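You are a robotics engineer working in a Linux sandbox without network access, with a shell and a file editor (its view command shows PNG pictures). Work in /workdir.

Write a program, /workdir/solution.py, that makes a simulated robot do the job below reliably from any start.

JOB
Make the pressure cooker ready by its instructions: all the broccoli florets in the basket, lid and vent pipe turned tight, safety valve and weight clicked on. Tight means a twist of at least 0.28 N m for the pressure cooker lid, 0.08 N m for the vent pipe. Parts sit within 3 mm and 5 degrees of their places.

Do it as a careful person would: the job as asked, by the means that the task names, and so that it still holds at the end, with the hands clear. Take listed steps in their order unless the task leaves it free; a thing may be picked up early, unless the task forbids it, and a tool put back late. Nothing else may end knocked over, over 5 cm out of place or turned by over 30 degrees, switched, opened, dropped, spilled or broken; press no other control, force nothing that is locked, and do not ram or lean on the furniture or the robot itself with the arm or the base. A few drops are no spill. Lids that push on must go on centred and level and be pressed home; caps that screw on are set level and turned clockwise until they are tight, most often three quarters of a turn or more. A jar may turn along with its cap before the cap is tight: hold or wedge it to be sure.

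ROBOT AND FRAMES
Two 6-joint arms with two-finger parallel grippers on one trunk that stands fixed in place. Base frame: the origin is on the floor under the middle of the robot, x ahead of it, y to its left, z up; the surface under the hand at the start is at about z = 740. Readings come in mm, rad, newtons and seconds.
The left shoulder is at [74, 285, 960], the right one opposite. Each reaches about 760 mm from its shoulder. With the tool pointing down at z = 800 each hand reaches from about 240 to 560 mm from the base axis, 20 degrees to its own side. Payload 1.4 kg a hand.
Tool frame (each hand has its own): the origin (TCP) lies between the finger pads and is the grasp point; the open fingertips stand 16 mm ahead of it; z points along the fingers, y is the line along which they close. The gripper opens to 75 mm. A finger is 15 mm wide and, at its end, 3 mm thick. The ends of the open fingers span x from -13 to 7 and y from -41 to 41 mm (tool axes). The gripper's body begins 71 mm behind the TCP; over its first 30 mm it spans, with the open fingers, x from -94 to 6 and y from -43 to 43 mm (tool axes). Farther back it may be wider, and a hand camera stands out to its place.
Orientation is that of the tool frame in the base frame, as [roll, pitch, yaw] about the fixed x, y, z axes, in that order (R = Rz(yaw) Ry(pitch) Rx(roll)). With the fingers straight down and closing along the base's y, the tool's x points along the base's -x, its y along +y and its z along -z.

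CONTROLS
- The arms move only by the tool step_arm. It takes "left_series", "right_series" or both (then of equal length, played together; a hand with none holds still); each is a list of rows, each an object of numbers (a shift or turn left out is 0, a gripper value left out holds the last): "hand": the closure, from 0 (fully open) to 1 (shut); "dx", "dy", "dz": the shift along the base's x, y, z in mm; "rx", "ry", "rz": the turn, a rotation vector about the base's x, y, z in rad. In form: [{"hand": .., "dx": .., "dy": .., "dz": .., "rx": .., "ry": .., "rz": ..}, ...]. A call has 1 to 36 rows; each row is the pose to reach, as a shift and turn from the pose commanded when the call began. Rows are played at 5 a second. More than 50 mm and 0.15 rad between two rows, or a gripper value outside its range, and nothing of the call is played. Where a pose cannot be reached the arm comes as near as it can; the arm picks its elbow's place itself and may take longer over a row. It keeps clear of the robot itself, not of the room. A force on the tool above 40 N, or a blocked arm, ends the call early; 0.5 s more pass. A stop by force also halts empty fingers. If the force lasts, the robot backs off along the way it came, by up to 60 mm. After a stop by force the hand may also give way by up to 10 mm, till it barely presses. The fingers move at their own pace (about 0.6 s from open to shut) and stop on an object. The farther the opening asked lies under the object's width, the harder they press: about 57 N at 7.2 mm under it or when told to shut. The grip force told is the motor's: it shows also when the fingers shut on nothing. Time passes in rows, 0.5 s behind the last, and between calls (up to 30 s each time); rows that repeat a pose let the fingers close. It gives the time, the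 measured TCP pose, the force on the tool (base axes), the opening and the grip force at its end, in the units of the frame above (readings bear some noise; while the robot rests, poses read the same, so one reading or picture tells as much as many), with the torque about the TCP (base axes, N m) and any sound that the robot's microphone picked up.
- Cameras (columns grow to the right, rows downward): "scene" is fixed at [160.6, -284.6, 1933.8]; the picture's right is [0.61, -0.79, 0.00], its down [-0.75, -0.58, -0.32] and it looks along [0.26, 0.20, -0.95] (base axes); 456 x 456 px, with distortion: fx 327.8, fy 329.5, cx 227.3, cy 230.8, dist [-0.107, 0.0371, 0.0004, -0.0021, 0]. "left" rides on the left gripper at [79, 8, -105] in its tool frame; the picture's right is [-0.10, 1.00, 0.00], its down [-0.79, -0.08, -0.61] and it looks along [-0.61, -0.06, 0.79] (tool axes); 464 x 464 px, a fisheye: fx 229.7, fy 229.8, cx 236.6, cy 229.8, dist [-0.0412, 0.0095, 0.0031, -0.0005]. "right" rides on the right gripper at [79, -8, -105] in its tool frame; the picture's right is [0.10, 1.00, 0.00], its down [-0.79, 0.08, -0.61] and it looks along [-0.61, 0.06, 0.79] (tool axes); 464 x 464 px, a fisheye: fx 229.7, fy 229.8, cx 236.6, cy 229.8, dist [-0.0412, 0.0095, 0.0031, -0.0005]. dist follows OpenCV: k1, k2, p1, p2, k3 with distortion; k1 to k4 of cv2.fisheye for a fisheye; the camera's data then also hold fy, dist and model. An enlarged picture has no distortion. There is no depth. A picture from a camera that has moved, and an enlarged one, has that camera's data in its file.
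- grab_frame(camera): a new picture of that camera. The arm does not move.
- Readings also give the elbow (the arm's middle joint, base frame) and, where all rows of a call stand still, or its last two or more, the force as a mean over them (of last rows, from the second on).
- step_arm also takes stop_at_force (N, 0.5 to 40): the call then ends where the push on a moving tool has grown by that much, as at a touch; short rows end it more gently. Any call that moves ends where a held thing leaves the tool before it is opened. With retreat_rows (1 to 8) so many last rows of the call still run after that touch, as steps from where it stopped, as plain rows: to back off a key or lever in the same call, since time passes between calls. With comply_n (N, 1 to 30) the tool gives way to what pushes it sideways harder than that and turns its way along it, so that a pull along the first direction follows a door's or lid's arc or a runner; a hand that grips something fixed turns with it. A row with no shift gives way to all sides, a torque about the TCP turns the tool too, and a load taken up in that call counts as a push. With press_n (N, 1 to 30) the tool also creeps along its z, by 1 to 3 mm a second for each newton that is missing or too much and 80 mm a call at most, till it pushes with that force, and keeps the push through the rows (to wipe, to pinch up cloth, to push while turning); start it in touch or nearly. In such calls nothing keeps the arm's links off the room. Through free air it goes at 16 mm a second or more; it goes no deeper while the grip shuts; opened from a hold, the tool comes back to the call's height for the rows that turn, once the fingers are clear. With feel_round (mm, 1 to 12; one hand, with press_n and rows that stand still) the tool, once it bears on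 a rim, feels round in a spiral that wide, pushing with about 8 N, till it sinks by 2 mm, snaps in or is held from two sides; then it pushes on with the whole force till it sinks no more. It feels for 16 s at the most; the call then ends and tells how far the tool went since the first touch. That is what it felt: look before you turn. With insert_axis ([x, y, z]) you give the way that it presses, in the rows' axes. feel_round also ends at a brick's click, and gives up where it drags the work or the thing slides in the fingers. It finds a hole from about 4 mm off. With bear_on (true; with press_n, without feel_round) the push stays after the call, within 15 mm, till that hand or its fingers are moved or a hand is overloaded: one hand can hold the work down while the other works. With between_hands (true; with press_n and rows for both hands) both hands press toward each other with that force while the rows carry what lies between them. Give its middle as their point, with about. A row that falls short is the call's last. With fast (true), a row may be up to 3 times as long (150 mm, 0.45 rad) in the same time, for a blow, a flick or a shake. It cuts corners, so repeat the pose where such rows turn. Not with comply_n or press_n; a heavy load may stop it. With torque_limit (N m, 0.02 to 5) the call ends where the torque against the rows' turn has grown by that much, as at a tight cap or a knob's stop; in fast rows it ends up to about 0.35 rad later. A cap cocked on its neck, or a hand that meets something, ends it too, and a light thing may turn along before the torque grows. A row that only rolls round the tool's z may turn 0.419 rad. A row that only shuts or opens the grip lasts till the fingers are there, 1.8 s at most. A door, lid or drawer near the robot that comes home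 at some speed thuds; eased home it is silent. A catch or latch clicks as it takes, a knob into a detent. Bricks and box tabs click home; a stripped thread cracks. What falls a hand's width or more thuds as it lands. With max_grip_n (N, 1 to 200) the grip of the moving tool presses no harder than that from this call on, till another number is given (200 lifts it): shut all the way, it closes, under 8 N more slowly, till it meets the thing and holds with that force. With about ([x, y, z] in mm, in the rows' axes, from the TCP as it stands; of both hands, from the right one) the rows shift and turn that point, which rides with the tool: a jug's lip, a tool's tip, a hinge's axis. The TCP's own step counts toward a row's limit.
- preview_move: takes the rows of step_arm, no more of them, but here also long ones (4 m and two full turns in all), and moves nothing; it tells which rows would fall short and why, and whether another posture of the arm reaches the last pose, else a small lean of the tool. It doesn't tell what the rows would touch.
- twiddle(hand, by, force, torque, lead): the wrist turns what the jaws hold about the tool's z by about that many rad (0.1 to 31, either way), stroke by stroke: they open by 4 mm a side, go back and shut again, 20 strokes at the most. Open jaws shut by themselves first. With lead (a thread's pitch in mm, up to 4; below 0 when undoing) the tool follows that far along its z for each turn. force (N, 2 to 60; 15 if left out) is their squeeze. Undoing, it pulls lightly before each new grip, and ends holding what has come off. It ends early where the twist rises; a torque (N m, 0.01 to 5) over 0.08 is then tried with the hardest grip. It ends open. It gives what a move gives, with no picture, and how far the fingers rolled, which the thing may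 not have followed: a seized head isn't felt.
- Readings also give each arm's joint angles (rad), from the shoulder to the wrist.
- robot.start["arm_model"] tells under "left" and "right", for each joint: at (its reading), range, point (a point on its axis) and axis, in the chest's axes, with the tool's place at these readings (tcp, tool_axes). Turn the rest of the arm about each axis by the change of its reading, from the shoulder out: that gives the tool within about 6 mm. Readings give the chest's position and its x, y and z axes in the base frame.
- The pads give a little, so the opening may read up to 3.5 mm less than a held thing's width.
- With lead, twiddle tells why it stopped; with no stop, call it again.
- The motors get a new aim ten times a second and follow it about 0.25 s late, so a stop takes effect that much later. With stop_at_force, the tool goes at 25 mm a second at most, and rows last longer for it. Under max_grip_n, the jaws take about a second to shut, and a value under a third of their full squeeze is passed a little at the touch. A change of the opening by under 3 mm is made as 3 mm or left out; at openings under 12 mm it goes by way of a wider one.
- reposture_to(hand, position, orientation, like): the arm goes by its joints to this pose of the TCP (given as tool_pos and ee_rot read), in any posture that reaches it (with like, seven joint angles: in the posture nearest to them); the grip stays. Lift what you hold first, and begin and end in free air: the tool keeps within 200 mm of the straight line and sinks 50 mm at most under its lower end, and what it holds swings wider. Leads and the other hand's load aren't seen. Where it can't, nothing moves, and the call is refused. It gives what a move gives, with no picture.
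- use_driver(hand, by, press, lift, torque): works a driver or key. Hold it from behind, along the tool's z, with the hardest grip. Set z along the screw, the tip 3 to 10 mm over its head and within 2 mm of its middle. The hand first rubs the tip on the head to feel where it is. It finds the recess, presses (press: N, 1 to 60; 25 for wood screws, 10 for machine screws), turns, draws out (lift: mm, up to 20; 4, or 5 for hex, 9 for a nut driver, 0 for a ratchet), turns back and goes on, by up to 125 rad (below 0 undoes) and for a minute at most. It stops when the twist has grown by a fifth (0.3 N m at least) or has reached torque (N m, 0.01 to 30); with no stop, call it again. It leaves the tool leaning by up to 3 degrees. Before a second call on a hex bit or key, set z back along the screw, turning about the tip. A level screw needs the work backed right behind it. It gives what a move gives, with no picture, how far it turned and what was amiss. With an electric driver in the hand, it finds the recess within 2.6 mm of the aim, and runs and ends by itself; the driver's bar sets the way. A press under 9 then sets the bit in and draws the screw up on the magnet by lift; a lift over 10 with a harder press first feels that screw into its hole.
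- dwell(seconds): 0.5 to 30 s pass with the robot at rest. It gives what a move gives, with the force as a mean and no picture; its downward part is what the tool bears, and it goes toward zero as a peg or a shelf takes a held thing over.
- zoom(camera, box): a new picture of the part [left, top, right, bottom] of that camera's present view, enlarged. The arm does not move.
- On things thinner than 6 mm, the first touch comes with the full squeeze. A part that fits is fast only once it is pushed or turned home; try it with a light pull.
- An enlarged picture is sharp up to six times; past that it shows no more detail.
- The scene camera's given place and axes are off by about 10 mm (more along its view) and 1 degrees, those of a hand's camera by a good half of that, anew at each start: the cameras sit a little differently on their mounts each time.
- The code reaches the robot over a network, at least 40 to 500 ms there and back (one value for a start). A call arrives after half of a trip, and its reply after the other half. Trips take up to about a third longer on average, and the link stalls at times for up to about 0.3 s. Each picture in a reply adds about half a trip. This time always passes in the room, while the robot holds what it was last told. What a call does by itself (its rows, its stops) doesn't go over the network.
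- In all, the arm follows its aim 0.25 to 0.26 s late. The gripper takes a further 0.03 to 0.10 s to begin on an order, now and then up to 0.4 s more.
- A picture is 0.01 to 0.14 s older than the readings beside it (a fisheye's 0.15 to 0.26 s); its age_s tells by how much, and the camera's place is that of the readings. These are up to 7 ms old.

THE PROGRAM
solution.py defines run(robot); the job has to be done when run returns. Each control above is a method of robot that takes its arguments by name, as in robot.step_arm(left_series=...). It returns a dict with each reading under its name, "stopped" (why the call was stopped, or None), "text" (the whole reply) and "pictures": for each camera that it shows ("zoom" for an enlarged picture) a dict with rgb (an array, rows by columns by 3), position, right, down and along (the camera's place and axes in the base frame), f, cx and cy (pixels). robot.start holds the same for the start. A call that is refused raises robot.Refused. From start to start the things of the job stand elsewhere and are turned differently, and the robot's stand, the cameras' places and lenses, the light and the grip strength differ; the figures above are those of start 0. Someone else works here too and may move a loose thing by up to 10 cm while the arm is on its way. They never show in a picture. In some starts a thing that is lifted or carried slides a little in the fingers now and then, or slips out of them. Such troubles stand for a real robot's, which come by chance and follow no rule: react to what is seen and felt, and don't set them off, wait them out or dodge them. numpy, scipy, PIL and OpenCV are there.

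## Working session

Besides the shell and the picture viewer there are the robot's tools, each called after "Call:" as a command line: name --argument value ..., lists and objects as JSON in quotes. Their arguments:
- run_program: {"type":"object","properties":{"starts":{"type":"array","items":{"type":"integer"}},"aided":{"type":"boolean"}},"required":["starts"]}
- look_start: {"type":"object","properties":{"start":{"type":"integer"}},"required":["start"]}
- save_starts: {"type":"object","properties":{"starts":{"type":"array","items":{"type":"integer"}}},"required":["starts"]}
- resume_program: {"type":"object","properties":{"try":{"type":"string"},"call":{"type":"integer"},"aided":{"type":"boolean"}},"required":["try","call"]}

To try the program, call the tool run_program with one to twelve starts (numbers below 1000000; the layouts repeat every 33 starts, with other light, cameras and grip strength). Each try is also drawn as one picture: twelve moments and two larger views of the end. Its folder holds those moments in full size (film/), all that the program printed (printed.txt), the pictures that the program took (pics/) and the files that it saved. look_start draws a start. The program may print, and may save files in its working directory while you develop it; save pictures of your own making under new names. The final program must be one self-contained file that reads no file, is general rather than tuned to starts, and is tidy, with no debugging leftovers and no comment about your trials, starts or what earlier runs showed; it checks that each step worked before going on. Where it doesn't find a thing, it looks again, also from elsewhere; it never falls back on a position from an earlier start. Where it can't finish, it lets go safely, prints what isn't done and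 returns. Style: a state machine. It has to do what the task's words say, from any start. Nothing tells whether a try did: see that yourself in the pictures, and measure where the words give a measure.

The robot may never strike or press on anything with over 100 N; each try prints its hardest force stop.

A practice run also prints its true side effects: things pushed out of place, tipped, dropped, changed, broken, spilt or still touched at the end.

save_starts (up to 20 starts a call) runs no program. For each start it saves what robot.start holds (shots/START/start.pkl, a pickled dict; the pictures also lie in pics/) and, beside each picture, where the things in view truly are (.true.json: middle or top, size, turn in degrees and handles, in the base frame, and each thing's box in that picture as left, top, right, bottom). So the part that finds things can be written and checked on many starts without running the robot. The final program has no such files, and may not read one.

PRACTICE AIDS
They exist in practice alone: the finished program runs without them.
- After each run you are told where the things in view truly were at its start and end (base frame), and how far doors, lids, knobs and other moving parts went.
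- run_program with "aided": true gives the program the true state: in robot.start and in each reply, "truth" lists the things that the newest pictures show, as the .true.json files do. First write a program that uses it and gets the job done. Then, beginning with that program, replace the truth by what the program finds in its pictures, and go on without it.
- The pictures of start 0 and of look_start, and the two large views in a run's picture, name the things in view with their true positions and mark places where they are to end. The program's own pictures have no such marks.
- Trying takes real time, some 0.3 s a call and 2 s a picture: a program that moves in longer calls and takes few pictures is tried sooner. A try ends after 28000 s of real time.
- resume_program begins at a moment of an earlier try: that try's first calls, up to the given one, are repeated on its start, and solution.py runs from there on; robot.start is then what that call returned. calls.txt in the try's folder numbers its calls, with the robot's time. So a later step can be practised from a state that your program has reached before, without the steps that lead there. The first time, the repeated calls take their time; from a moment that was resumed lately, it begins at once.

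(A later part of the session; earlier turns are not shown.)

```bash
cd /workdir && cat dev/src/35_fit.py dev/src/40_parts.py
```

```text
# ---------------------------------------------------------------- fitting edge models to pictures

# What changes in the logarithms of red, green and blue on leaving a thing across its edge.
ANY = (0.0, 0.0, 0.0)
GREY = (1.0, 0.0, -1.0)
DARK = (0.6, 0.3, 0.0)
LIGHT = (-0.33, -0.33, -0.33)
BLUE = (0.7, 0.0, -0.7)
RED = (-0.7, 0.7, 0.0)
BRASS = (0.0, -1.0, 1.0)


def edges(points, along, outward, colour, weight=1.0):
    """Rows of point, tangent, outward direction, colour change and weight, in a thing's own frame."""
    rows = np.empty((len(points), 13))
    rows[:, :3], rows[:, 3:6], rows[:, 6:9], rows[:, 9:12], rows[:, 12] = points, along, outward, colour, weight
    return rows


def rim(radius, height, colour, count=60, weight=1.0, centre=(0.0, 0.0)):
    outward = circle(1.0, 0.0, count)
    return edges(circle(radius, height, count, centre), np.cross(UP, outward), outward, colour, weight)


def wire(middles, along, thickness, eye, colour, weight=1.0):
    """Both flanks of a round wire, as seen from the eye."""
    side = unit(np.cross(along, middles - eye))
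    return np.vstack([edges(middles + sign * thickness / 2 * side, along, sign * side, colour, weight)
                      for sign in (-1, 1)])


def hoop(radius, height, thickness, eye, colour, count=60, weight=1.0):
    along = np.cross(UP, circle(1.0, 0.0, count))
    return wire(circle(radius, height, count), along, thickness, eye, colour, weight)


def turned_body(profile, centre=(0.0, 0.0), count=48):
    return np.vstack([circle(radius, height, count, centre) for radius, height in profile])


def as_seen(points, eye, toward_point):
    """The points on a picture plane across the line of sight."""
    local = (points - eye) @ turn_onto(UP, unit(toward_point - eye))
    return (1000 * local[:, :2] / np.maximum(local[:, 2:], 1.0)).astype(np.float32)


def outline(body, eye, colour, count=48, weight=1.0):
    """The outline of a convex body, given by its corners, as seen from the eye."""
    middle = body.mean(0)
    flat = as_seen(body, eye, middle)
    order = cv2.convexHull(flat, returnPoints=False)[:, 0]
    order = np.r_[order, order[0]]
    run = np.r_[0, np.cumsum(np.linalg.norm(np.diff(flat[order], axis=0), axis=1))]
    at = np.interp((np.arange(count) + 0.5) / count * run[-1], run, np.arange(len(order)))
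    a, b = body[order[at.astype(int)]], body[order[at.astype(int) + 1]]
    points = a + (at % 1)[:, None] * (b - a)
    return edges(points, unit(b - a), unit(points - middle), colour, weight)


def not_behind(rows, body, eye, margin=6.0):
    """The rows that a convex body does not cover."""
    middle = body.mean(0)
    hull = cv2.convexHull(as_seen(body, eye, middle))
    depth = [cv2.pointPolygonTest(hull, (float(x), float(y)), True) for x, y in as_seen(rows[:, :3], eye, middle)]
    return rows[np.array(depth) < -margin] if len(rows) else rows


def seen_through(rows, radius, height, eye):
    """The rows that show through a round opening."""
    share = (height - rows[:, 2:3]) / (eye[2] - rows[:, 2:3])
    return rows[np.linalg.norm(rows[:, :2] + share * (eye[:2] - rows[:, :2]), axis=1) < radius]


class Probe:
    """The picture's edges near a model's edges: where they lie across them, and how each shift moves the model."""

    def __init__(self, view, rows, frame, reach, pivot):
        points = apply(frame, rows[:, :3])
        pixels = view.project(points)
        slopes = np.stack([view.project(points + 0.1 * axis) - pixels for axis in np.eye(3)], 2) / 0.1
        along = unit(np.einsum("nij,nj->ni", slopes, rows[:, 3:6] @ frame[:3, :3].T))
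        outward = np.einsum("nij,nj->ni", slopes, rows[:, 6:9] @ frame[:3, :3].T)
        normal = along[:, ::-1] * [1, -1]
        normal *= np.where(np.sum(normal * outward, 1, keepdims=True) < 0, -1, 1)
        push = np.einsum("ni,nij->nj", normal, slopes)
        self.jacobian = np.hstack([push, np.cross(points - pivot, push)])
        self.weight = rows[:, 12] * view.shows(pixels)
        self.seen = self.weight.sum() / max(rows[:, 12].sum(), 1e-6)

        offsets = np.arange(-reach - 2, reach + 3)
        across = pixels[:, None] + offsets[:, None] * normal[:, None]
        values = sum(view.sample(view.sharp, across + step * along[:, None]) for step in (-1.5, 0, 1.5)) / 3
        change = values[:, 2:] - values[:, :-2]
        signed = np.einsum("nkc,nc->nk", change, rows[:, 9:12])
        response = np.where(rows[:, 9:12].any(1)[:, None], signed, np.linalg.norm(change, axis=2) * 0.45)
        before, middle, after = response[:, :-2], response[:, 1:-1], response[:, 2:]
        peaks = np.where((middle > before) & (middle >= after) & view.shows(across[:, 2:-2]), middle, 0)
        best = np.argsort(-peaks, 1)[:, :min(6, reach)]
        fine = 0.5 * (before - after) / np.minimum(before - 2 * middle + after, -1e-6)
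        self.place = best - reach + np.clip(np.take_along_axis(fine, best, 1), -0.5, 0.5)
        height = np.maximum(np.take_along_axis(peaks, best, 1) - 0.015, 0)
        self.strength = height / (height + 0.06)

    def match(self, change, width):
        return self.strength * np.exp(-0.5 * ((self.place - (self.jacobian @ change)[:, None]) / width) ** 2)

    def scores(self, changes, width):
        grid = np.arange(-60, 61)
        table = np.max(self.strength[:, None] * np.exp(-0.5 * ((self.place[:, None] - grid[:, None]) / width) ** 2), 2)
        columns = np.clip(np.round(self.jacobian @ changes.T).astype(int) + 60, 0, 120)
        return self.weight @ np.take_along_axis(table, columns, 1) / max(self.weight.sum(), 1e-6)


class Fit:
    """A pose with the mean strength of the edges that bear it out and the share of the model in view."""

    def __init__(self, frame, score, seen):
        self.frame, self.score, self.seen = frame, score, seen
        self.place = frame[:3, 3]


def leeway(across, up, tilt, yaw=0.01):
    """The inverse spread of a guess at a thing that stands on something."""
    return np.diag(np.array([across, across, up, tilt, tilt, yaw], float) ** -2)


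def leeway_in_hand(tool, slide, swing):
    """The same for a thing between the fingers, which can slide along them and swing about their closing line."""
    axes = np.kron(np.eye(2), tool[:3, :3])
    return axes @ np.diag(np.array([slide, 1.2, slide, min(swing, 0.03), swing, 0.03], float) ** -2) @ axes.T


def fit(view, model, guess, information, search=0.0, height=0.0):
    """Fit model(eye) from a guess that has some leeway.

    search is the width in mm over which other starting points are tried; height is that of the pivot.
    """

    def probe(frame, reach):
        rows = model(apply(inverse(frame), view.eye))
        return Probe(view, rows, frame, reach, apply(frame, height * UP))

    def moved(frame, change):
        return shifted(turned(frame, turn(change[3:]), apply(frame, height * UP)), change[:3])

    def offset(frame):
        return np.r_[apply(frame, height * UP) - apply(guess, height * UP),
                     turn_vector(frame[:3, :3] @ guess[:3, :3].T)]

    def refine(frame, widths):
        for width in widths:
            edge, change, off = probe(frame, int(3 * width) + 3), np.zeros(6), offset(frame)
            for _ in range(5):
                match = edge.match(change, width)
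                mass = match.sum(1) + 1e-9
                weight = 0.3 * edge.weight * match.max(1) * mass / (mass + 0.1) / width ** 2
                wanted = np.sum(match * edge.place, 1) / mass
                normal = edge.jacobian.T * weight
                change = np.linalg.solve(normal @ edge.jacobian + information,
                                         normal @ wanted - information @ off)
            frame = moved(frame, change)
        return Fit(frame, edge.weight @ edge.match(change, 1.0).max(1) / max(edge.weight.sum(), 1e-6), edge.seen)

    def scanned(depth):
        """The best starting points at one distance from the eye."""
        frame = shifted(guess, depth * sight[:, 2])
        scale = norm(view.project(pivot + depth * sight[:, 2] + sight[:, 0]) - view.project(pivot))
        reach = int(np.clip(search * scale, 4, 45))
        steps = np.arange(-reach, reach + 1, 1.5) / scale
        grid = np.stack(np.meshgrid(steps, steps, [0.0], indexing="ij"), -1)[:, :, 0] @ sight.T
        changes = np.concatenate([grid, 0 * grid], -1)
        edge = probe(frame, reach + 6)
        scores = edge.scores(changes.reshape(-1, 6), 1.8).reshape(grid.shape[:2]) * min(1, 3 * edge.seen)
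        tops = np.argwhere(scores == ndimage.maximum_filter(scores, 5))
        return [(scores[i, j], moved(frame, changes[i, j])) for i, j in tops]

    starts = [guess]
    if search:
        pivot = apply(guess, height * UP)
        sight = turn_onto(UP, unit(pivot - view.eye))
        pixels = view.project(apply(guess, model(apply(inverse(guess), view.eye))[:, :3]))
        step = 3.0 * norm(pivot - view.eye) / np.linalg.norm(pixels - pixels.mean(0), axis=1).mean()
        count = int(np.clip(round(2 / np.sqrt(information[2, 2]) / step), 0, 7))
        found = sum((scanned(k * step) for k in range(-count, count + 1)), [])
        starts += [frame for _, frame in sorted(found, key=lambda one: -one[0])[:6]]
    rough = [refine(start, (3.0, 2.0, 1.3)) for start in starts]
    best = max(rough, key=lambda one: one.score * one.seen ** 0.25
               - 0.004 * offset(one.frame) @ information @ offset(one.frame))
    return refine(best.frame, (1.0, 0.8))


# ---------------------------------------------------------------- the parts' shapes (origin under the middle, z up)

def finger_edges(opening):
    corners = np.array([(6.6, 0.0, 16.9), (8.1, 1.7, 14.0), (8.7, 6.4, -13.4), (9.5, 21.8, -51.7),
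                        (-4.6, 0.0, 16.7), (-19.2, 0.0, 0.0), (-34.0, 0.1, -17.6)])
    rows = []
    for side in (-1, 1):
        points = (corners + [0, opening / 2, 0]) * [1, side, 1]
        for a, b, count, weight, outward in ((0, 1, 4, 3, UP), (1, 2, 14, 1, (0, side, 0)), (2, 3, 24, 1, (0, side, 0)),
                                             (0, 4, 4, 1, (0, -side, 0)), (4, 5, 8, 1, (0, -side, 0)),
                                             (5, 6, 10, 1, (0, -side, 0))):
            share = (np.arange(count)[:, None] + 0.5) / count
            rows.append(edges(points[a] + share * (points[b] - points[a]), unit(points[b] - points[a]), outward,
                              (0.8, 0.2, -0.3), weight))
    return np.vstack(rows)


def rounded(radius, low, high, edge):
    """The profile of a cylinder whose upper edge is rounded."""
    return [(radius, low), (radius, high - edge), (radius - 0.29 * edge, high - 0.29 * edge), (radius - edge, high)]


VALVE_CAP = turned_body([(7.8, 7.1), (8.65, 7.45)] + rounded(9, 8.3, 20, 1.2))
PIPE_NUT = turned_body([(9.81, 0), (9.81, 12)], count=6)
PIPE_TUBE = turned_body([(4.45, 12), (4.45, 32)], count=32)
WEIGHT_CAP = turned_body([(15, 18), (15, 20)])
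WEIGHT_KNOB = turned_body(rounded(9, 25, 33, 2))
WEIGHT_BODY = turned_body([(14.5, 0), (15, 0.5), (15, 18)])
STUD, SOCKET = np.array([52.4, 0.0, 35.3]), np.array([-52.4, 0.0, 34.5])
STUD_BODY = turned_body([(4, -9.5), (4, -1), (3, 0)])
SOCKET_BODY = turned_body([(11.5, -9.5), (11.5, -0.5), (11, 0)])
LID_KNOB = turned_body([(22, 36), (22, 56)])
BASKET_KNOB = turned_body([(9, 56), (9, 73)], count=24)


def valve_edges(eye):
    return outline(VALVE_CAP, eye, RED)


def pipe_edges(eye):
    return np.vstack([not_behind(outline(PIPE_NUT, eye, BRASS), PIPE_TUBE, eye),
                      not_behind(outline(PIPE_TUBE, eye, BRASS, 40), PIPE_NUT, eye)])


def weight_edges(eye):
    return np.vstack([not_behind(outline(WEIGHT_CAP, eye, ANY), WEIGHT_KNOB, eye),
                      not_behind(outline(WEIGHT_KNOB, eye, ANY, 40), WEIGHT_CAP, eye, 0),
                      not_behind(outline(WEIGHT_BODY, eye, ANY, weight=0.5), WEIGHT_CAP, eye),
                      outline(WEIGHT_KNOB, eye, ANY, 32, 0.5)])


def lid_edges(eye):
    return np.vstack([not_behind(rim(97.2, 14, GREY, 90), LID_KNOB, eye), rim(21, 55, ANY, 30)])


def far_lid_edges(eye):
    return np.vstack([not_behind(rim(97.2, 14, GREY, 90), LID_KNOB, eye), outline(LID_KNOB, eye, DARK)])


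def stud_edges(eye):
    return np.vstack([outline(STUD_BODY, eye, ANY, 40), rim(3, 0, ANY, 24)])


def socket_edges(eye):
    return np.vstack([outline(SOCKET_BODY, eye, ANY), rim(7, 0, ANY, 30), rim(5.4, -1.7, (0.3, 0.3, 0.3), 30)])


def pot_edges(eye):
    return np.vstack([rim(92, 113.5, GREY), rim(77, 110, ANY)])


def trivet_edges(eye):
    return np.vstack([hoop(70.5, 23, 4, eye, ANY), rim(11, 25, ANY, 16)])


def basket_edges(eye):
    return np.vstack([rim(73, 40, GREY), rim(70, 40, ANY)])


def seated_basket_edges(eye):
    return np.vstack([rim(72.4, 40, LIGHT), outline(BASKET_KNOB, eye, DARK, 16)])


def ring_edges(eye):
    rows = hoop(83.6, 4.5, 5, eye, BLUE)
    outward = unit(rows[:, :3] * [1, 1, 0])
    rows[:, :3] += 1.5 * np.sign(np.sum(rows[:, 6:9] * outward, 1, keepdims=True)) * outward + 2 * np.sign(rows[:, 8:9]) * UP
    return rows
```

```bash
cd /workdir && cat dev/src/45_things.py
```

```text
# ---------------------------------------------------------------- the things and how each is seen and held

SOLID = -1000.0
STEEL, WOOD, RUBBER = (-0.9, -0.24), (-0.3, 1.0), (-3.0, -0.75)
ALL_ROUND = rad(np.arange(0, 360, 10))
LYING = turn([0, np.pi / 2, 0]) @ turn([0, 0, np.pi / 6])


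def grip(point, depth, lean, yaw=0.0):
    """The tool's pose when it pinches the point that far ahead of the TCP. Leaning forward raises its heel."""
    axes = tool_axes(rad(yaw), rad(lean))
    return pose(point - depth * axes[:, 2], axes)


def is_lying(frame):
    return tilt_of(frame) > rad(45)


class Thing:
    """A part, and where it was last seen. Its frame has the origin under its middle and z up.

    posts are upright tubes (x, y, inner and outer radius, top) that stand for it in planning.
    Its edges are fitted about the point at the pivot's height. The fingers open to "opening" to take it and to
    "release" to let go, and read a "width" while they hold it.
    """
    name, radius, top, pivot = "", 0.0, 0.0, 0.0
    width, opening, release, squeeze = (0.0, 0.0), FULL_OPENING, FULL_OPENING, 60.0
    leans, speed = (0, 10, -10, 20, -20, 30, -30, 38, 45), 50.0
    symmetry = ALL_ROUND
    small, flank, bands, edges, least_score, tilting = False, None, None, None, 0.4, 0.02

    def __init__(self):
        self.frame, self.level, self.mark, self.fitted = None, TABLE, object(), False
        self.wound, self.clicked = 0.0, False

    @property
    def place(self):
        return self.frame[:3, 3]

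    @property
    def middle(self):
        return apply(self.frame, self.pivot * UP)

    @property
    def bottom(self):
        """The height of what it rests on."""
        return self.place[2] - (self.flank if self.flank and is_lying(self.frame) else 0)

    def posts(self):
        return [(0, 0, SOLID, self.radius, self.top)]

    def obstacles(self):
        if is_lying(self.frame):
            return np.array([[*apply(self.frame, self.top / 2 * UP)[:2], SOLID, np.hypot(self.radius, self.top / 2),
                              self.level + 2 * self.radius]])
        posts = np.array(self.posts(), float)
        posts[:, :2] = apply(self.frame, posts[:, :3] * [1, 1, 0])[:, :2]
        posts[:, 4] += self.place[2]
        return posts

    def balls(self):
        """Balls in the thing's frame that stand for it while it is carried."""
        if self.small:
            return np.array([[0, 0, self.top / 2, max(self.radius, self.top / 2), 0]])
        middles = np.vstack([circle(self.radius - 5, 5, 24), circle(self.radius / 2, 5, 8)])
        return np.column_stack([middles, np.tile([5.0, 0.0], (len(middles), 1))])

    def hull(self, margin=0.0):
        return apply(self.frame, turned_body([(self.radius + margin, 0), (self.radius + margin, self.top)], count=16))

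    def solids(self):
        """Convex bodies that cover what the thing hides."""
        return [self.hull(2.0)]

    def grips(self):
        """Grips in the thing's frame, what speaks against each, and what against using it to put the thing in place."""
        return [(self.grip(lean), 0.0, self.unfitness(lean)) for lean in self.leans]

    def unfitness(self, lean):
        return 0.0

    def stances(self, frame):
        """The frames that a thing in this frame might as well have."""
        if is_lying(frame):
            return spun(frame, np.arctan2(frame[2, 1], frame[2, 0]) + np.array([0, np.pi]))
        return spun(frame, self.symmetry)

    def motion_since(self, before):
        """How the thing has moved from that frame. A round thing's turn about its own axis does not count."""
        frame = self.frame
        if self.symmetry is ALL_ROUND:
            frame = pose(self.place, levelled(before, frame[:3, 2])[:3, :3])
        return frame @ inverse(before)

    def lying_frames(self, spot, count):
        """Frames of the thing on its side, with its middle over the spot."""
        return [pose(spot + self.flank * UP - self.top / 2 * toward(yaw), turn(yaw * UP) @ LYING)
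                for yaw in np.arange(count) * 2 * np.pi / count]

    def rests(self, spot):
        """The frames in which the thing may be set down on a spot."""
        if self.flank and is_lying(self.frame):
            return [spot] + self.lying_frames(spot[:3, 3], 8)
        return spun(spot, np.arange(0, 2 * np.pi / len(self.symmetry) - 0.01, rad(40)))

    def find_turn(self, views, frame):
        return frame

    def measure(self, view, spread, model=None):
        """The thing's frame by that picture, if it is within about that spread of where it was."""
        freedom = leeway(spread, min(spread / 2, 3 + spread / 4), self.tilting)
        found = fit(view, model or self.edges, self.frame, freedom, spread, self.pivot)
        if found.score > self.least_score + 0.8 * max(0.3 - found.seen, 0) and found.seen > 0.18:
            return found.frame

    def measure_in_pot(self, view, spread):
        return self.measure(view, spread)


def turn_by_contrast(views, frame, angles, inside, outside, colour):
    """The frame turned to where the points inside differ most from those outside in that colour."""
    frames, gains = spun(frame, angles), np.zeros(len(angles))
    for view in views:
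        pixels = [view.project(np.array([apply(one, points) for one in frames])) for points in (inside, outside)]
        change = np.sum((view.sample(view.sharp, pixels[1]) - view.sample(view.sharp, pixels[0])) * colour, -1)
        gains += np.mean(np.clip(change, -0.3, 1.0) * view.shows(pixels[0]) * view.shows(pixels[1]), 1)
    return frames[np.argmax(ndimage.gaussian_filter1d(gains, 2, mode="wrap"))]


class Pot(Thing):
    name, radius, top, pivot = "pot", 92.0, 114.0, 112.0
    width, opening, release = (11.0, 24.0), 42.0, 42.0
    bands = [(55, 112, *STEEL)]
    edges = staticmethod(pot_edges)

    def posts(self):
        return [(0, 0, 77, 92, 114)] + [(x, y, SOLID, 16, 87) for x in (-107, 107) for y in (-11, 11)]

    def hull(self, margin=0.0):
        handles = [(x, y, z) for x in (-124 - margin, 124 + margin) for y in (-26, 26) for z in (68, 88)]
        return np.vstack([super().hull(margin), apply(self.frame, handles)])

    def grips(self):
        brim = np.array([0, 84.5, 109])
        return [(turned(grip(brim, 2, lean, yaw), turn([rad(-skew), 0, 0]), brim), skew / 5, 0.0)
                for lean in (0, 15, 30) for yaw in (0, 180) for skew in (0, 10, 20, 30, 38)]

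    def find_turn(self, views, frame):
        inside = np.array([(x, y, 80) for x in (-114, -104, 104, 114) for y in (-20, -10, 0, 10, 20)], float)
        outside = inside @ turn(rad(45) * UP)
        return turn_by_contrast(views, frame, rad(np.arange(-90, 90, 3)), inside, outside, np.add(GREY, DARK))


class Trivet(Thing):
    name, radius, top, pivot = "trivet", 73.0, 25.0, 23.0
    width, opening, release = (0.8, 6.5), 20.0, 14.0
    symmetry = rad([0, 120, 240])
    bands = [(45, 23, *WOOD), (85, 23, *WOOD), (70.5, 23, -0.75, 0.2)]
    edges = staticmethod(trivet_edges)

    def posts(self):
        return [(0, 0, SOLID, 11, 25), (0, 0, 68, 73, 25)]

    def solids(self):
        return []

    def grips(self):
        inward = [(grip([-26, 0, 21], 7, lean), 0.0, 0.0 if 0 < lean < 20 else np.inf)
                  for lean in (10, 16, 4, 25, 35, 45, -15)]
        return inward + [(grip([-40, 0, 21], 7, lean, 180), 2.0, np.inf) for lean in (0, 15, 30, 45)]

    def find_turn(self, views, frame):
        spokes = spun(np.eye(4), self.symmetry)
        inside, outside = (np.vstack([apply(spoke, [(-out, side, 24) for out in range(18, 62, 4) for side in sides])
                                      for spoke in spokes]) for sides in ((0, 0), (-7, 7)))
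        return turn_by_contrast(views, frame, rad(np.arange(-60, 60, 1.0)), inside, outside, GREY)

    def measure(self, view, spread):
        frame = super().measure(view, spread)
        return frame if frame is None else self.find_turn([view], frame)


class Basket(Thing):
    name, radius, top, pivot = "basket", 73.0, 74.0, 40.0
    width, opening, release = (13.0, 22.0), 42.0, 32.0
    bands = [(50, 40, *STEEL), (85, 40, *WOOD)]
    edges = staticmethod(basket_edges)

    def posts(self):
        return [(0, 0, SOLID, 10, 74), (0, 0, 66, 73, 40)]

    def grip(self, lean):
        return grip([0, 0, 65], 5, lean)

    def measure_in_pot(self, view, spread):
        return self.measure(view, spread, seated_basket_edges)


class Ring(Thing):
    name, radius, top, pivot = "ring", 87.0, 9.0, 4.5
    width, opening, release, squeeze = (3.0, 12.0), 26.0, 17.0, 25.0
    tilting = 0.06
    bands = [(83.5, 4.5, *RUBBER)]
    edges = staticmethod(ring_edges)

    def posts(self):
        return [(0, 0, 80, 87, 9)]

    def solids(self):
        hoops = np.stack([apply(self.frame, circle(radius, height, 36)) for radius in (78, 89) for height in (-1, 10)], 1)
        return np.concatenate([hoops, np.roll(hoops, 1, 0)], 1)

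    def grips(self):
        return [(grip([0, 83.5, 4.5], 13.5 + lean / 15, lean, yaw), lean / 8, 0.0)
                for lean in (0, 15, 30) for yaw in (0, 180)]


class Lid(Thing):
    name, radius, top, pivot = "lid", 98.0, 58.0, 14.0
    width, opening, release = (36.0, 49.0), 66.0, 60.0
    leans = (0, 10, -10, 20, 30, 38, 45, 52)
    bands = [(60, 24, *STEEL), (110, 14, *WOOD)]
    edges = staticmethod(lid_edges)

    def posts(self):
        return [(0, 0, SOLID, 23, 58), (0, 0, SOLID, 76, 25), (0, 0, SOLID, 98, 16)]

    def grip(self, lean):
        return grip([0, 0, 47], 3, lean)

    def unfitness(self, lean):
        """A hand that leans far sees little of the pot past the lid."""
        return 25.0 * (lean > 30)

    def find_turn(self, views, frame):
        """By the socket: its dark hole, or the red valve in it."""
        inside, outside = (np.vstack([circle(hole, SOCKET[2], 12, SOCKET), circle(cap, 46, 12, SOCKET)])
                           for hole, cap in ((2.5, 4), (8.5, 17)))
        colours = np.repeat([(0.3, 0.3, 0.3), (-1.2, 1.2, 0)], 12, 0)
        return turn_by_contrast(views, frame, rad(np.arange(0, 360, 1.0)), inside, outside, colours)


class FarLid(Lid):
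    """The lid beyond the reach of a proper grip. The hand lies on its side and nips the near edge of the knob."""
    width, opening, release, speed = (17.0, 33.0), 36.0, 38.0, 20.0
    edges = staticmethod(far_lid_edges)

    def grips(self):
        sideways = [tool_axes(rad(roll), rad(lean), 0.0) for lean in (62, 66, 70, 74) for roll in (-90, 90)]
        return [(pose([-15, 0, 30.5] + axes @ [0, np.sign(axes[2, 1]) * self.opening / 2, -FINGERTIP], axes),
                 -15 * axes[2, 2], np.inf) for axes in sideways]


class Floret(Thing):
    """It lies on its side, with the origin under its head and x pointing away from its stem."""
    name, radius, top, pivot, small = "floret", 30.0, 41.0, 21.0, True
    width, opening, release, squeeze = (24.0, 58.0), 68.0, 58.0, 4.0
    symmetry = [0.0]
    area = (500, 3200)

    @staticmethod
    def coloured(tint):
        return (tint[..., 0] < -0.36) & (tint[..., 1] > 0.1)

    def posts(self):
        return [(0, 0, SOLID, 14, 41), (0, 12, SOLID, 12, 35), (0, -12, SOLID, 12, 35), (-26, 0, SOLID, 11, 28)]

    def measure(self, view, spread):
        patches = blobs(view, self, self.level + self.pivot)
        place, pixels = min(patches, key=lambda one: flat_distance(one[0], self.place), default=(None, None))
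        if place is not None and flat_distance(place, self.place) < 2 * spread + 10:
            light = view.sharp[pixels[:, 1].astype(int), pixels[:, 0].astype(int), 1]
            stem = light > np.mean(np.percentile(light, [30, 95]))
            points = view.on_level(pixels, self.level + self.pivot)
            head = points[~stem].mean(0)
            return pose([*head[:2], self.level], turn(heading(head - points[stem].mean(0)) * UP))

    def grips(self):
        yaws = (0, 20, -20, 40, -40, 65, -65, 90, -90, 120, -120, 155, -155, 180)
        return [(grip([-9 * np.sin(rad(yaw)) ** 2, 0, 20], 7, lean, yaw), 8 * abs(np.sin(rad(yaw))) ** 1.5, 0.0)
                for lean in (0, 12, -12, 25, 40) for yaw in yaws]


class Fitting(Thing):
    """A small part that goes onto the lid upright, and may be found lying on its flank."""
    small, twists = True, [0.0]
    leans = (0, 15, -15, 30, 40, 45, 50, 55, -35, -40, -45, -50, 75, -75, 90, -90)

    def unfitness(self, lean):
        return np.inf if lean else 0.0

    def measure(self, view, spread):
        guesses = spun(self.frame, self.twists)
        if not self.fitted:
            patches = [place for place, _ in blobs(view, self, self.level + self.flank)]
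            spot = np.r_[min(patches, key=lambda one: flat_distance(one, self.place), default=self.place)[:2], self.level]
            guesses, spread = [pose(spot), pose(spot, turn(rad(30) * UP))] + self.lying_frames(spot, 12), 7
        fits = [fit(view, self.edges, guess, leeway(spread, 3 + spread / 4, 0.025, 0.2), spread, self.pivot) for guess in guesses]
        found = max(fits, key=lambda one: one.score)
        if found.score > self.least_score and found.seen > 0.3:
            return found.frame


class Valve(Fitting):
    name, radius, top, pivot, flank = "safety valve", 9.0, 20.0, 14.0, 9.0
    width, opening, release = (14.0, 20.5), 38.0, 30.0
    area = (170, 700)
    edges = staticmethod(valve_edges)

    @staticmethod
    def coloured(tint):
        return tint[..., 0] > 0.42

    def grip(self, lean):
        return grip([0, 0, 14], 11.5 + abs(lean) / 50, lean)


class Weight(Fitting):
    name, radius, top, pivot, flank = "weight", 15.0, 33.0, 22.0, 15.0
    width, opening, release = (26.0, 32.5), 50.0, 42.0
    area = (330, 1500)
    edges = staticmethod(weight_edges)

    @staticmethod
    def coloured(tint):
        warmth = tint[..., 0] + tint[..., 1]
        return (warmth < -0.15) & (warmth + 0.4 * tint[..., 2] < -0.42) & (tint[..., 2] < -0.25) & (tint[..., 0] > -0.4)

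    def grip(self, lean):
        return grip([0, 0, 13], 8, lean)


class Pipe(Fitting):
    name, radius, top, pivot, flank = "vent pipe", 10.0, 32.0, 12.0, 8.5
    width, opening, release = (5.0, 21.0), 32.0, 24.0
    area, twists, least_score = (130, 800), rad([0, 20, -20]), 0.33
    edges = staticmethod(pipe_edges)

    @staticmethod
    def coloured(tint):
        return (tint[..., 1] > 0.31) & (np.abs(tint[..., 0]) < 0.25)

    def grip(self, lean):
        return grip([0, 0, 24], max(8 + abs(lean) / 20, 11 - abs(lean) / 10), lean)
```

```bash
cd /workdir && cat dev/src/50_arm.py dev/src/55_calib.py dev/src/60_plan.py
```

```text
# ---------------------------------------------------------------- moving one arm

class Arm:
    """One arm with its hand camera. Moves are closed on the readings, which takes out the arm's sag."""

    def __init__(self, robot, side, readings):
        self.robot, self.side, self.readings = robot, side, readings
        foot = np.add(robot.start["arm_model"][side]["point"][0], robot.start["chest position"])
        self.reach = Reach([foot[0], foot[1], robot.start["chest position"][2]])
        self.lens = robot.start["pictures"][side]
        self.mount = inverse(self.reading) @ self.camera_as_told(self.lens)
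        self.errors = np.zeros(14)
        self.table_tint = np.zeros(3)
        self.held, self.hold, self.lifted = None, None, False
        self.stopped, self.clicks, self.failures = None, 0, []

    @property
    def reading(self):
        angles = self.readings[self.side + "_ee_rot"]
        return pose(self.readings[self.side + "_tool_pos"], Rotation.from_euler("xyz", angles).as_matrix())

    @property
    def tool(self):
        return self.actual(self.reading)

    def hinges(self, reading):
        """The axes of the first eight errors: the foot's two tilts and the six joints' offsets."""
        return [(self.reach.foot, axis) for axis in np.eye(3)[:2]] + self.reach.joints(reading)

    def actual(self, reading):
        """Where the tool is when it is read there. Errors 8 to 10 shift the foot, the last three turn the camera."""
        tool = reading
        for (point, axis), error in zip(self.hinges(reading)[::-1], self.errors[7::-1]):
            tool = turned(tool, turn(error * axis), point)
        return shifted(tool, self.errors[8:11])

    def camera(self, tool):
        return tool @ pose(np.zeros(3), turn(self.errors[11:])) @ self.mount

    def as_read(self, tool):
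        reading = tool
        for _ in range(3):
            reading = reading @ inverse(self.actual(reading)) @ tool
        return reading

    @property
    def opening(self):
        return self.readings[self.side + "_opening"]

    @property
    def force(self):
        return np.array(self.readings[self.side + "_wrist_force"], float)

    @staticmethod
    def camera_as_told(picture):
        axes = np.array([picture["right"], picture["down"], picture["along"]], float).T
        return pose(picture["position"], Rotation.from_matrix(axes).as_matrix())

    def call(self, control, **arguments):
        try:
            reply = getattr(self.robot, control)(**arguments)
        except self.robot.Refused as refusal:
            raise Trouble("%s was refused: %s" % (control, refusal))
        self.readings.update({key: value for key, value in reply.items() if key.startswith(("left_", "right_"))})
        self.stopped = reply.get("stopped")
        self.clicks += len(re.findall("heard:.*(?:snap|click)", reply.get("text", "")))
        return reply

    def view(self, box=None):
        if box is None:
            picture = self.call("grab_frame", camera=self.side)["pictures"][self.side]
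        else:
            picture = self.call("zoom", camera=self.side, box=[float(edge) for edge in box])["pictures"]["zoom"]
        return View(picture, self)

    def close_view(self, place, radius):
        """An enlarged picture of a ball of that radius."""
        whole = View(self.lens, self)
        half = np.clip(whole.focal[0] * radius / norm(place - whole.eye), whole.size / 12, whole.size / 3)
        middle = np.clip(whole.project(place), half, whole.size - half)
        return self.view(np.r_[middle - half, middle + half])

    def finger_view(self):
        return self.close_view(apply(self.tool, [0, 0, 5]), 60)

    def calibrate_camera(self, views):
        """Place the camera on the hand by the fingers' outline, which stays sharp in a blend of pictures."""
        view = views[0]
        view.rgb = np.mean([one.rgb for one in views], 0)
        view.clear = np.pad(np.ones((view.size - 6,) * 2, np.uint8), 3)
        fingers = finger_edges(np.mean([one.opening for one in views]))
        found = fit(view, lambda eye: fingers, view.tool, leeway(14, 14, 0.008, 0.008), search=10)
        if found.score > 0.45:
            self.mount = inverse(found.frame) @ view.camera
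        return found.score > 0.45

    def play(self, path, opening=None, rest=1, **options):
        """Run through the poses, five a second. True if nothing stopped the arm."""
        path = [self.as_read(step) for step in path]
        path += path[-1:] * rest
        for first in range(0, len(path), 36):
            start, rows = self.reading, []
            for step in path[first:first + 36]:
                change = np.r_[step[:3, 3] - start[:3, 3], turn_vector(step[:3, :3] @ start[:3, :3].T)]
                rows.append(dict(zip(("dx", "dy", "dz", "rx", "ry", "rz"), map(float, change))))
                if opening is not None:
                    rows[-1]["hand"] = float(np.clip(1 - opening / FULL_OPENING, 0, 1))
            self.call("step_arm", **{self.side + "_series": rows}, **options)
            if self.stopped:
                return False
        return True

    def paced(self, way, speed):
        """Poses along a way, a fifth of a second apart, with a soft start and stop, and slower at full stretch."""
        way = [blend(a, b, share) for a, b in zip(way, way[1:]) for share in np.arange(4) / 4] + way[-1:]
        _, radius, height, pitch, _, _ = self.reach.posture(np.array([self.as_read(step) for step in way]))
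        bends = np.abs(np.diff(self.reach.fold(radius, height, pitch)[3]))
        steps = [gap(a, b) for a, b in zip(way, way[1:])]
        time = np.r_[0, np.cumsum([max(length / speed, 150 * bend / speed, angle / min(0.5, speed / 100))
                                   for (length, angle), bend in zip(steps, bends)])]
        count = int(np.ceil(5 * time[-1])) + 1
        weights = np.minimum(np.minimum(np.arange(count), np.arange(count)[::-1]) + 1, 2)
        places = np.interp(np.cumsum(weights) / weights.sum() * time[-1], time, np.arange(len(way)))
        return [blend(way[int(at)], way[min(int(at) + 1, len(way) - 1)], at % 1) for at in places]

    def line(self, goal, speed=80.0, **options):
        return self.play(self.paced([self.tool, goal], speed), **options)

    def follow(self, way, speed, opening=None):
        if not self.play(self.paced(way, speed), opening):
            raise Trouble("the %s arm was stopped: %s" % (self.side, self.stopped))

    def steer(self, goal, speed):
        self.follow([self.tool, goal], speed)

    def settle(self, goal, speed=60.0, within=0.8, tries=3):
        """Go straight to the goal and trim until the readings agree with it, but not against something in the way."""
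        for _ in range(tries):
            self.steer(goal, speed)
            length, angle = gap(self.tool, goal)
            if length < within and angle < rad(0.8) or self.force @ unit(self.tool[:3, 3] - goal[:3, 3]) > 8:
                break

    def twist(self, point, angle, step, **options):
        """Turn clockwise about an upright axis through the point, that much a row. Gives the angle that was made."""
        start, before = self.tool, self.reach.posture(self.tool)
        angles = np.r_[0, 0, np.arange(step, angle + step / 2, step)]
        for first in range(0, len(angles), 35):
            if not self.play([shifted(turned(start, turn(-one * UP), point), (self.tool[2, 3] - start[2, 3]) * UP)
                              for one in angles[first:first + 35]], **options):
                break
        change = before - self.reach.posture(self.tool)
        return change[0] + change[5]

    def set_opening(self, opening, **options):
        self.play([self.tool], opening, rest=2, **options)

    def shut(self, squeeze):
        """Close the fingers with that force, until they come no further."""
        for _ in range(4):
            before = self.opening
            self.set_opening(0.0, max_grip_n=squeeze)
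            if self.readings[self.side + "_gripper_force"] > 0.6 * min(squeeze, 40) or before - self.opening < 0.5:
                break

    def sweep(self, start, goal):
        """A way that swings about the arm's foot, so that it stays within reach."""
        a, b = self.reach.posture(start), self.reach.posture(goal)
        length, angle = gap(start, goal)
        count = int(max(length / 25, max(angle, abs(b[5] - a[5])) / 0.15)) + 2
        way = []
        for share in np.linspace(0, 1, count):
            step = self.reach.tool(a + share * (b - a))
            step[2, 3] = start[2, 3] + share * (goal[2, 3] - start[2, 3])
            way.append(step)
        return way

    def drawn_in(self, tool):
        """The pose, moved toward the arm's foot as far as it needs to be within reach."""
        inward = -toward(self.reach.bearing(tool[:3, 3]))
        for distance in range(0, 90, 6):
            if self.slack(shifted(tool, distance * inward)) > 0:
                return shifted(tool, distance * inward)
        return tool

    def slack(self, tools):
        """How far the poses are inside the arm's limits, which hold for the roll as it is read."""
        return self.reach.slack(tools @ turned(np.eye(4), turn(-self.errors[7] * UP), np.array([-HAND_CRANK, 0, 0])))

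    def clearance(self, room, tools, balls):
        """For each pose, how far the forearm and the balls that ride with the tool are from the room."""
        centres = np.einsum("...ij,nj->...ni", tools[..., :3, :3], balls[:, :3]) + tools[..., None, :3, 3]
        return np.minimum(room.clearance(centres, balls[:, 3:]), room.clearance(self.reach.forearm(tools), FOREARM_BALLS))

    def route(self, goal, room, balls):
        """The lowest way up, across and down that keeps the balls clear of the room."""
        start, best = self.tool, None
        ends = self.clearance(room, np.array([start, goal]), balls)
        for height in np.arange(min(start[2, 3], goal[2, 3]), max(TABLE + 330, start[2, 3] + 1), 15.0):
            tops = [self.drawn_in(raised(end, height - end[2, 3])) if height > end[2, 3] else end
                    for end in (start, goal)]
            across = np.array(self.sweep(*tops))
            needed = np.minimum(np.min([np.minimum(least, 18) - 2 + 0.3 * np.linalg.norm(across[:, :3, 3] - end[:3, 3], axis=1)
                                        for least, end in zip(ends, (start, goal))], 0), 18)
            shafts = np.array([[blend(end, top, share) for share in (0.2, 0.4, 0.7)]
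                               for end, top in zip((start, goal), tops)])
            merit = (min(np.min(self.clearance(room, across, balls) - needed), 0)
                     + min(np.min(self.clearance(room, shafts, balls).T - np.minimum(ends, 8) + 2), 0)
                     + 2 * min(self.slack(across).min() + 5, 0))
            if best is None or merit > best[0]:
                best = (merit, [start, *across, goal])
            if merit >= 0:
                break
        return best[1]

    def shape(self, opening=None):
        """The balls that fill the hand and what it holds."""
        balls = hand_shape(max(self.opening, opening or 0.0))
        if self.held is None:
            return balls
        load = self.held.balls()
        load[:, :3] = apply(self.hold, load[:, :3])
        return np.vstack([balls, load])

    def travel(self, goal, room, opening=None):
        self.follow(self.route(goal, room, self.shape(opening)), 170.0 if self.held is None else 120.0, opening)
        if gap(self.tool, goal)[0] > 4:
            self.settle(goal, within=3.0)


# ---------------------------------------------------------------- calibrating the arms on what they see

ERROR_SPREAD = np.r_[rad([0.4, 0.5, 0.7, 0.7, 1.3, 2.0, 2.0, 4.0]), 4.0, 4.0, 4.0, rad([0.4, 0.4, 0.4])]


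class Calibration:
    """Finds both arms' errors from sightings of things that stand upright on the table and have not moved."""

    def __init__(self, arms):
        self.arms, self.sightings, self.marks = list(arms), [], {}

    def add(self, view, frame, thing, level):
        """The thing was seen at this frame; its foot is known to be at that level."""
        local = inverse(view.camera) @ frame
        point = apply(frame, thing.pivot * UP)
        self.marks.setdefault(thing.mark, point[:2].copy())
        self.sightings.append((view.arm, view.reading, apply(local, thing.pivot * UP), local[:3, 2], thing.mark,
                               level + thing.pivot, not thing.small))

    def solve(self, rounds=2):
        marks = list(self.marks)
        size = 28 + 2 * len(marks)
        for _ in range(rounds):
            prior = np.r_[np.tile(ERROR_SPREAD, 2), np.full(2 * len(marks), 1000.0)] ** -2
            normal = np.diag(prior)
            pull = -prior * np.r_[self.arms[0].errors, self.arms[1].errors, np.zeros(2 * len(marks))]
            for arm, reading, local_point, local_axis, mark, height, wide in self.sightings:
                tool = arm.actual(reading)
                camera = arm.camera(tool)
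                point, axis = apply(camera, local_point), camera[:3, :3] @ local_axis
                hinges = arm.hinges(reading) + [(tool[:3, 3], one) for one in tool[:3, :3].T]
                origins, axes = (np.array(part) for part in zip(*hinges))
                turns = np.vstack([np.cross(axes, point - origins).T, np.cross(axes, UP).T[:2]])
                slope = np.zeros((5, size))
                first = 14 * self.arms.index(arm)
                slope[:, first:first + 14] = np.hstack([turns[:, :8], np.eye(5)[:, :3], turns[:, 8:]])
                first = 28 + 2 * marks.index(mark)
                slope[:2, first:first + 2] = -np.eye(2)
                sight, distance = unit(point - camera[:3, 3]), norm(point - camera[:3, 3])
                along = np.outer(sight, sight)
                weight = np.eye(5) / (0.01 + distance / 30000 if wide else 0.05)
                weight[:3, :3] = (np.eye(3) - along) / (0.5 + (distance / 280) ** 2) + along / (1 + (distance / 150) ** 2)
                miss = weight @ np.r_[self.marks[mark] - point[:2], height - point[2], -axis[:2]]
                slope = weight @ slope
                trust = 1 / (1 + miss @ miss / 30)
                normal += trust * slope.T @ slope
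                pull += trust * slope.T @ miss
            change = np.linalg.solve(normal, pull)
            for index, arm in enumerate(self.arms):
                arm.errors = arm.errors + change[14 * index:14 * index + 14]
            for index, mark in enumerate(marks):
                self.marks[mark] = self.marks[mark] + change[28 + 2 * index:30 + 2 * index]


# ---------------------------------------------------------------- planning grips, stopovers and the pot's way

HOVER, NEAR = 60.0, 24.0
STOPOVER = 7.0
Move = collections.namedtuple("Move", "arm tool spot cost")


def effort(arm, tools, room, opening):
    """What speaks against each pose of the tool; infinite where it is out of reach or would hit something."""
    slack = np.min([arm.slack(tools), arm.slack(backed(tools, NEAR)) + 4, arm.slack(raised(tools, NEAR)) + 4], 0)
    cost, within = np.full(slack.shape, np.inf), slack > 4
    tools, balls = tools[within], hand_shape(opening)
    clearance = np.minimum(arm.clearance(room, tools, balls), arm.clearance(room, backed(tools, 40), balls))
    strain = (np.maximum(24 - slack[within], 0) / 5 + np.maximum(14 - clearance, 0) / 2
              + 4 * np.arccos(np.clip(-tools[:, 2, 2], -1, 1)) + 0.6 * np.abs(arm.reach.posture(tools)[5]))
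    for failed in arm.failures:
        strain += 8 * ((np.linalg.norm(tools[:, :3, 3] - failed[:3, 3], axis=1) < 30)
                       & (np.einsum("nij,ij->n", tools[:, :3, :3], failed[:3, :3]) > 2.9))
    cost[within] = np.where(clearance > 1, strain, np.inf)
    return cost


def margins(points, chart, posts):
    """How far the points are from everything that stands on the table, and from its edges."""
    least = np.min([look_up(layer, points) for layer in (chart.inside, chart.card, chart.low)], 0)
    for x, y, _, outer, _ in posts:
        least = np.minimum(least, np.hypot(points[..., 0] - x, points[..., 1] - y) - outer)
    return least


def free_spots(thing, room, feet, keep_off):
    """Frames in which the thing could be set down, on the table or on the board, and what speaks against each."""
    points = GRID[::3, ::3].reshape(-1, 2)
    board = look_up(room.chart.board, points)
    margin = margins(points, room.chart, np.vstack([room.posts, keep_off])) - thing.radius
    margin = np.minimum(margin, np.where(board > 0, board - thing.radius, 1.5 * (-board - min(thing.radius, 22))))
    distance = np.min([np.linalg.norm(points - foot[:2], axis=1) for foot in feet], 0)
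    spots, taken = [], np.zeros(len(points), bool)
    for index in np.argsort(distance / 20 - np.minimum(margin, 45)):
        if margin[index] > 8 and distance[index] < 640 and not taken[index]:
            taken |= np.linalg.norm(points - points[index], axis=1) < 40
            spots.append((pose([*points[index], room.chart.level(points[index])]), max(35 - margin[index], 0) / 6))
    return spots


def plan_move(thing, arms, room, goal=None, keep_off=None):
    """The first move of the easiest way to bring the thing to one of the goal's frames in the first arm's hand,
    or None if there is no way.

    With keep_off, posts that mark ground to be cleared, the thing is to be set down somewhere else.
    """
    grips, drawbacks, unfitness = (np.array(part) for part in zip(*thing.grips()))

    def rate(arm, frames):
        """For each frame and grip, the effort in the best stance and the tool's pose in it."""
        stances = [thing.stances(frame) for frame in frames]
        tools = np.concatenate(stances)[:, None] @ grips
        cuts = np.cumsum([len(some) for some in stances])[:-1]
        costs = np.split(effort(arm, tools, room, thing.opening), cuts)
        return np.array([cost.min(0) for cost in costs]), tools[costs[0].argmin(0), np.arange(len(grips))]

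    finish = drawbacks + unfitness
    if goal is not None:
        finish += effort(arms[0], goal[:, None] @ grips, room, thing.release).min(0)
    here = [rate(arm, [thing.frame]) for arm in arms]
    total = here[0][0][0] + finish
    best = Move(arms[0], here[0][1][total.argmin()], None, total.min() if keep_off is None else np.inf)
    spots = free_spots(thing, room, [arm.reach.foot for arm in arms], NO_POSTS if keep_off is None else keep_off)
    if spots and best.cost > finish.min() + STOPOVER + 3:
        frames, levels, against = zip(*[(frame, spot[2, 3], cost) for spot, cost in spots for frame in thing.rests(spot)])
        there = [rate(arm, frames)[0] + np.array(against)[:, None] for arm in arms]
        onward = np.min(there[0] + finish, 1)
        for costs in there * 2 if keep_off is None else []:
            leaving = np.min(costs + onward[:, None], 0) + drawbacks + STOPOVER
            onward = np.minimum(onward, np.min(costs + leaving, 1))
        for arm, (cost, tools), costs in zip(arms, here, there):
            total = cost + drawbacks + costs + onward[:, None] + STOPOVER
            if total.min() < best.cost:
                spot, index = np.unravel_index(total.argmin(), total.shape)
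                best = Move(arm, tools[index], (frames[spot], levels[spot]), total.min())
    return best if best.cost < np.inf else None


def taking_effort(arm, thing, frame, room):
    grips = np.array([one for one, _, _ in thing.grips()])
    return effort(arm, thing.stances(frame)[:, None] @ grips, room, thing.opening).min()


def plan_pull(lid, arm, room):
    """Where to nip a lid that is out of reach, and the shift that brings it within reach."""
    bearing = arm.reach.bearing(lid.place)
    shifts = np.array([-length * toward(bearing + rad(angle)) for length in range(30, 161, 13) for angle in range(-40, 41, 10)])
    ways = lid.place + np.linspace(0, 1, 6)[:, None, None] * shifts
    spare = np.minimum(margins(ways, room.chart, room.posts), look_up(room.chart.board, ways)) - lid.radius
    spare = np.min(spare + np.maximum(12 - spare[0], 0), 0)
    taking = [min(taking_effort(arm, Lid(), shifted(lid.frame, shift + 15 * toward(bearing)), room), 60 + shift @ toward(bearing) / 8)
              for shift in shifts]
    grips, drawbacks, _ = (np.array(part) for part in zip(*lid.grips()))
    tools = pose(lid.place, turn(bearing * UP)) @ grips
    pulls = np.tile(tools, (3, len(shifts), 1, 1, 1))
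    pulls[..., :3, 3] += np.array([0, 0.5, 1])[:, None, None, None] * shifts[:, None]
    clearance = arm.clearance(room, pulls, hand_shape(lid.opening)).min(0)
    cost = ((taking + np.linalg.norm(shifts, axis=1) / 40 + np.maximum(25 - spare, 0) / 4)[:, None]
            + np.maximum(25 - clearance, 0) / 3 + np.maximum(20 - arm.slack(tools), 0) / 2 + drawbacks)
    cost[(spare[:, None] < 5) | (clearance < 3) | (arm.slack(tools) < -12)] = np.inf
    if cost.min() == np.inf:
        raise Trouble("the lid is out of reach")
    shift, index = np.unravel_index(cost.argmin(), cost.shape)
    return tools[index], shifts[shift]


def plan_way(pot, foot, chart, loose):
    """Points along which to slide the pot to where the arm works best, and the loose things that are in the way."""
    ground = np.min([chart.inside + 16, chart.board, chart.low, chart.card - 45], 0) - 80
    points = GRID[::2, ::2].reshape(-1, 2)
    distance = np.linalg.norm(points - foot[:2], axis=1)
    ends = points[(look_up(ground, points) > 8) & (distance > 290) & (distance < 410)]
    if not len(ends):
        raise Trouble("there is no room for the pot within reach")
    shares = np.linspace(0, 1, 21)[:, None]
    across = unit(ends - pot.place[:2])[:, ::-1] * [1, -1]
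    bows = np.arange(-120, 121, 15)
    ways = (pot.place[:2] + shares * (ends - pot.place[:2])[:, None, None]
            + bows[:, None, None] * np.sin(np.pi * shares) * across[:, None, None])
    room = look_up(ground, ways)
    room = np.min(room + np.maximum(22 - room[..., :1], 0) * np.maximum(1 - 4 * shares[:, 0], 0), 2)
    distance = np.linalg.norm(ends - foot[:2], axis=1)[:, None]
    cost = (np.maximum(22 - room, 0) ** 2 / 25 + np.abs(bows) / 60 + np.linalg.norm(ends - pot.place[:2], axis=1)[:, None] / 80
            + np.maximum(np.abs(distance - 335) - 20, 0) ** 2 / 110)
    gaps = []
    for thing in loose:
        apart = np.linalg.norm(ways - thing.middle[:2], axis=3)
        passing = np.min(apart - np.minimum(80 + thing.radius + 14, apart[..., :1] - 2 + 40 * shares[:, 0]), 2)
        gaps.append(np.minimum(passing, apart[..., -1] - (135 + thing.radius if thing.small else 0)))
        cost += np.where(gaps[-1] < 0, 12 if thing.radius > 90 else 6, np.maximum(15 - gaps[-1], 0) / 8)
    best = np.unravel_index(cost.argmin(), cost.shape)
    return ways[best], [thing for thing, spare in zip(loose, gaps) if spare[best] < 0]
```

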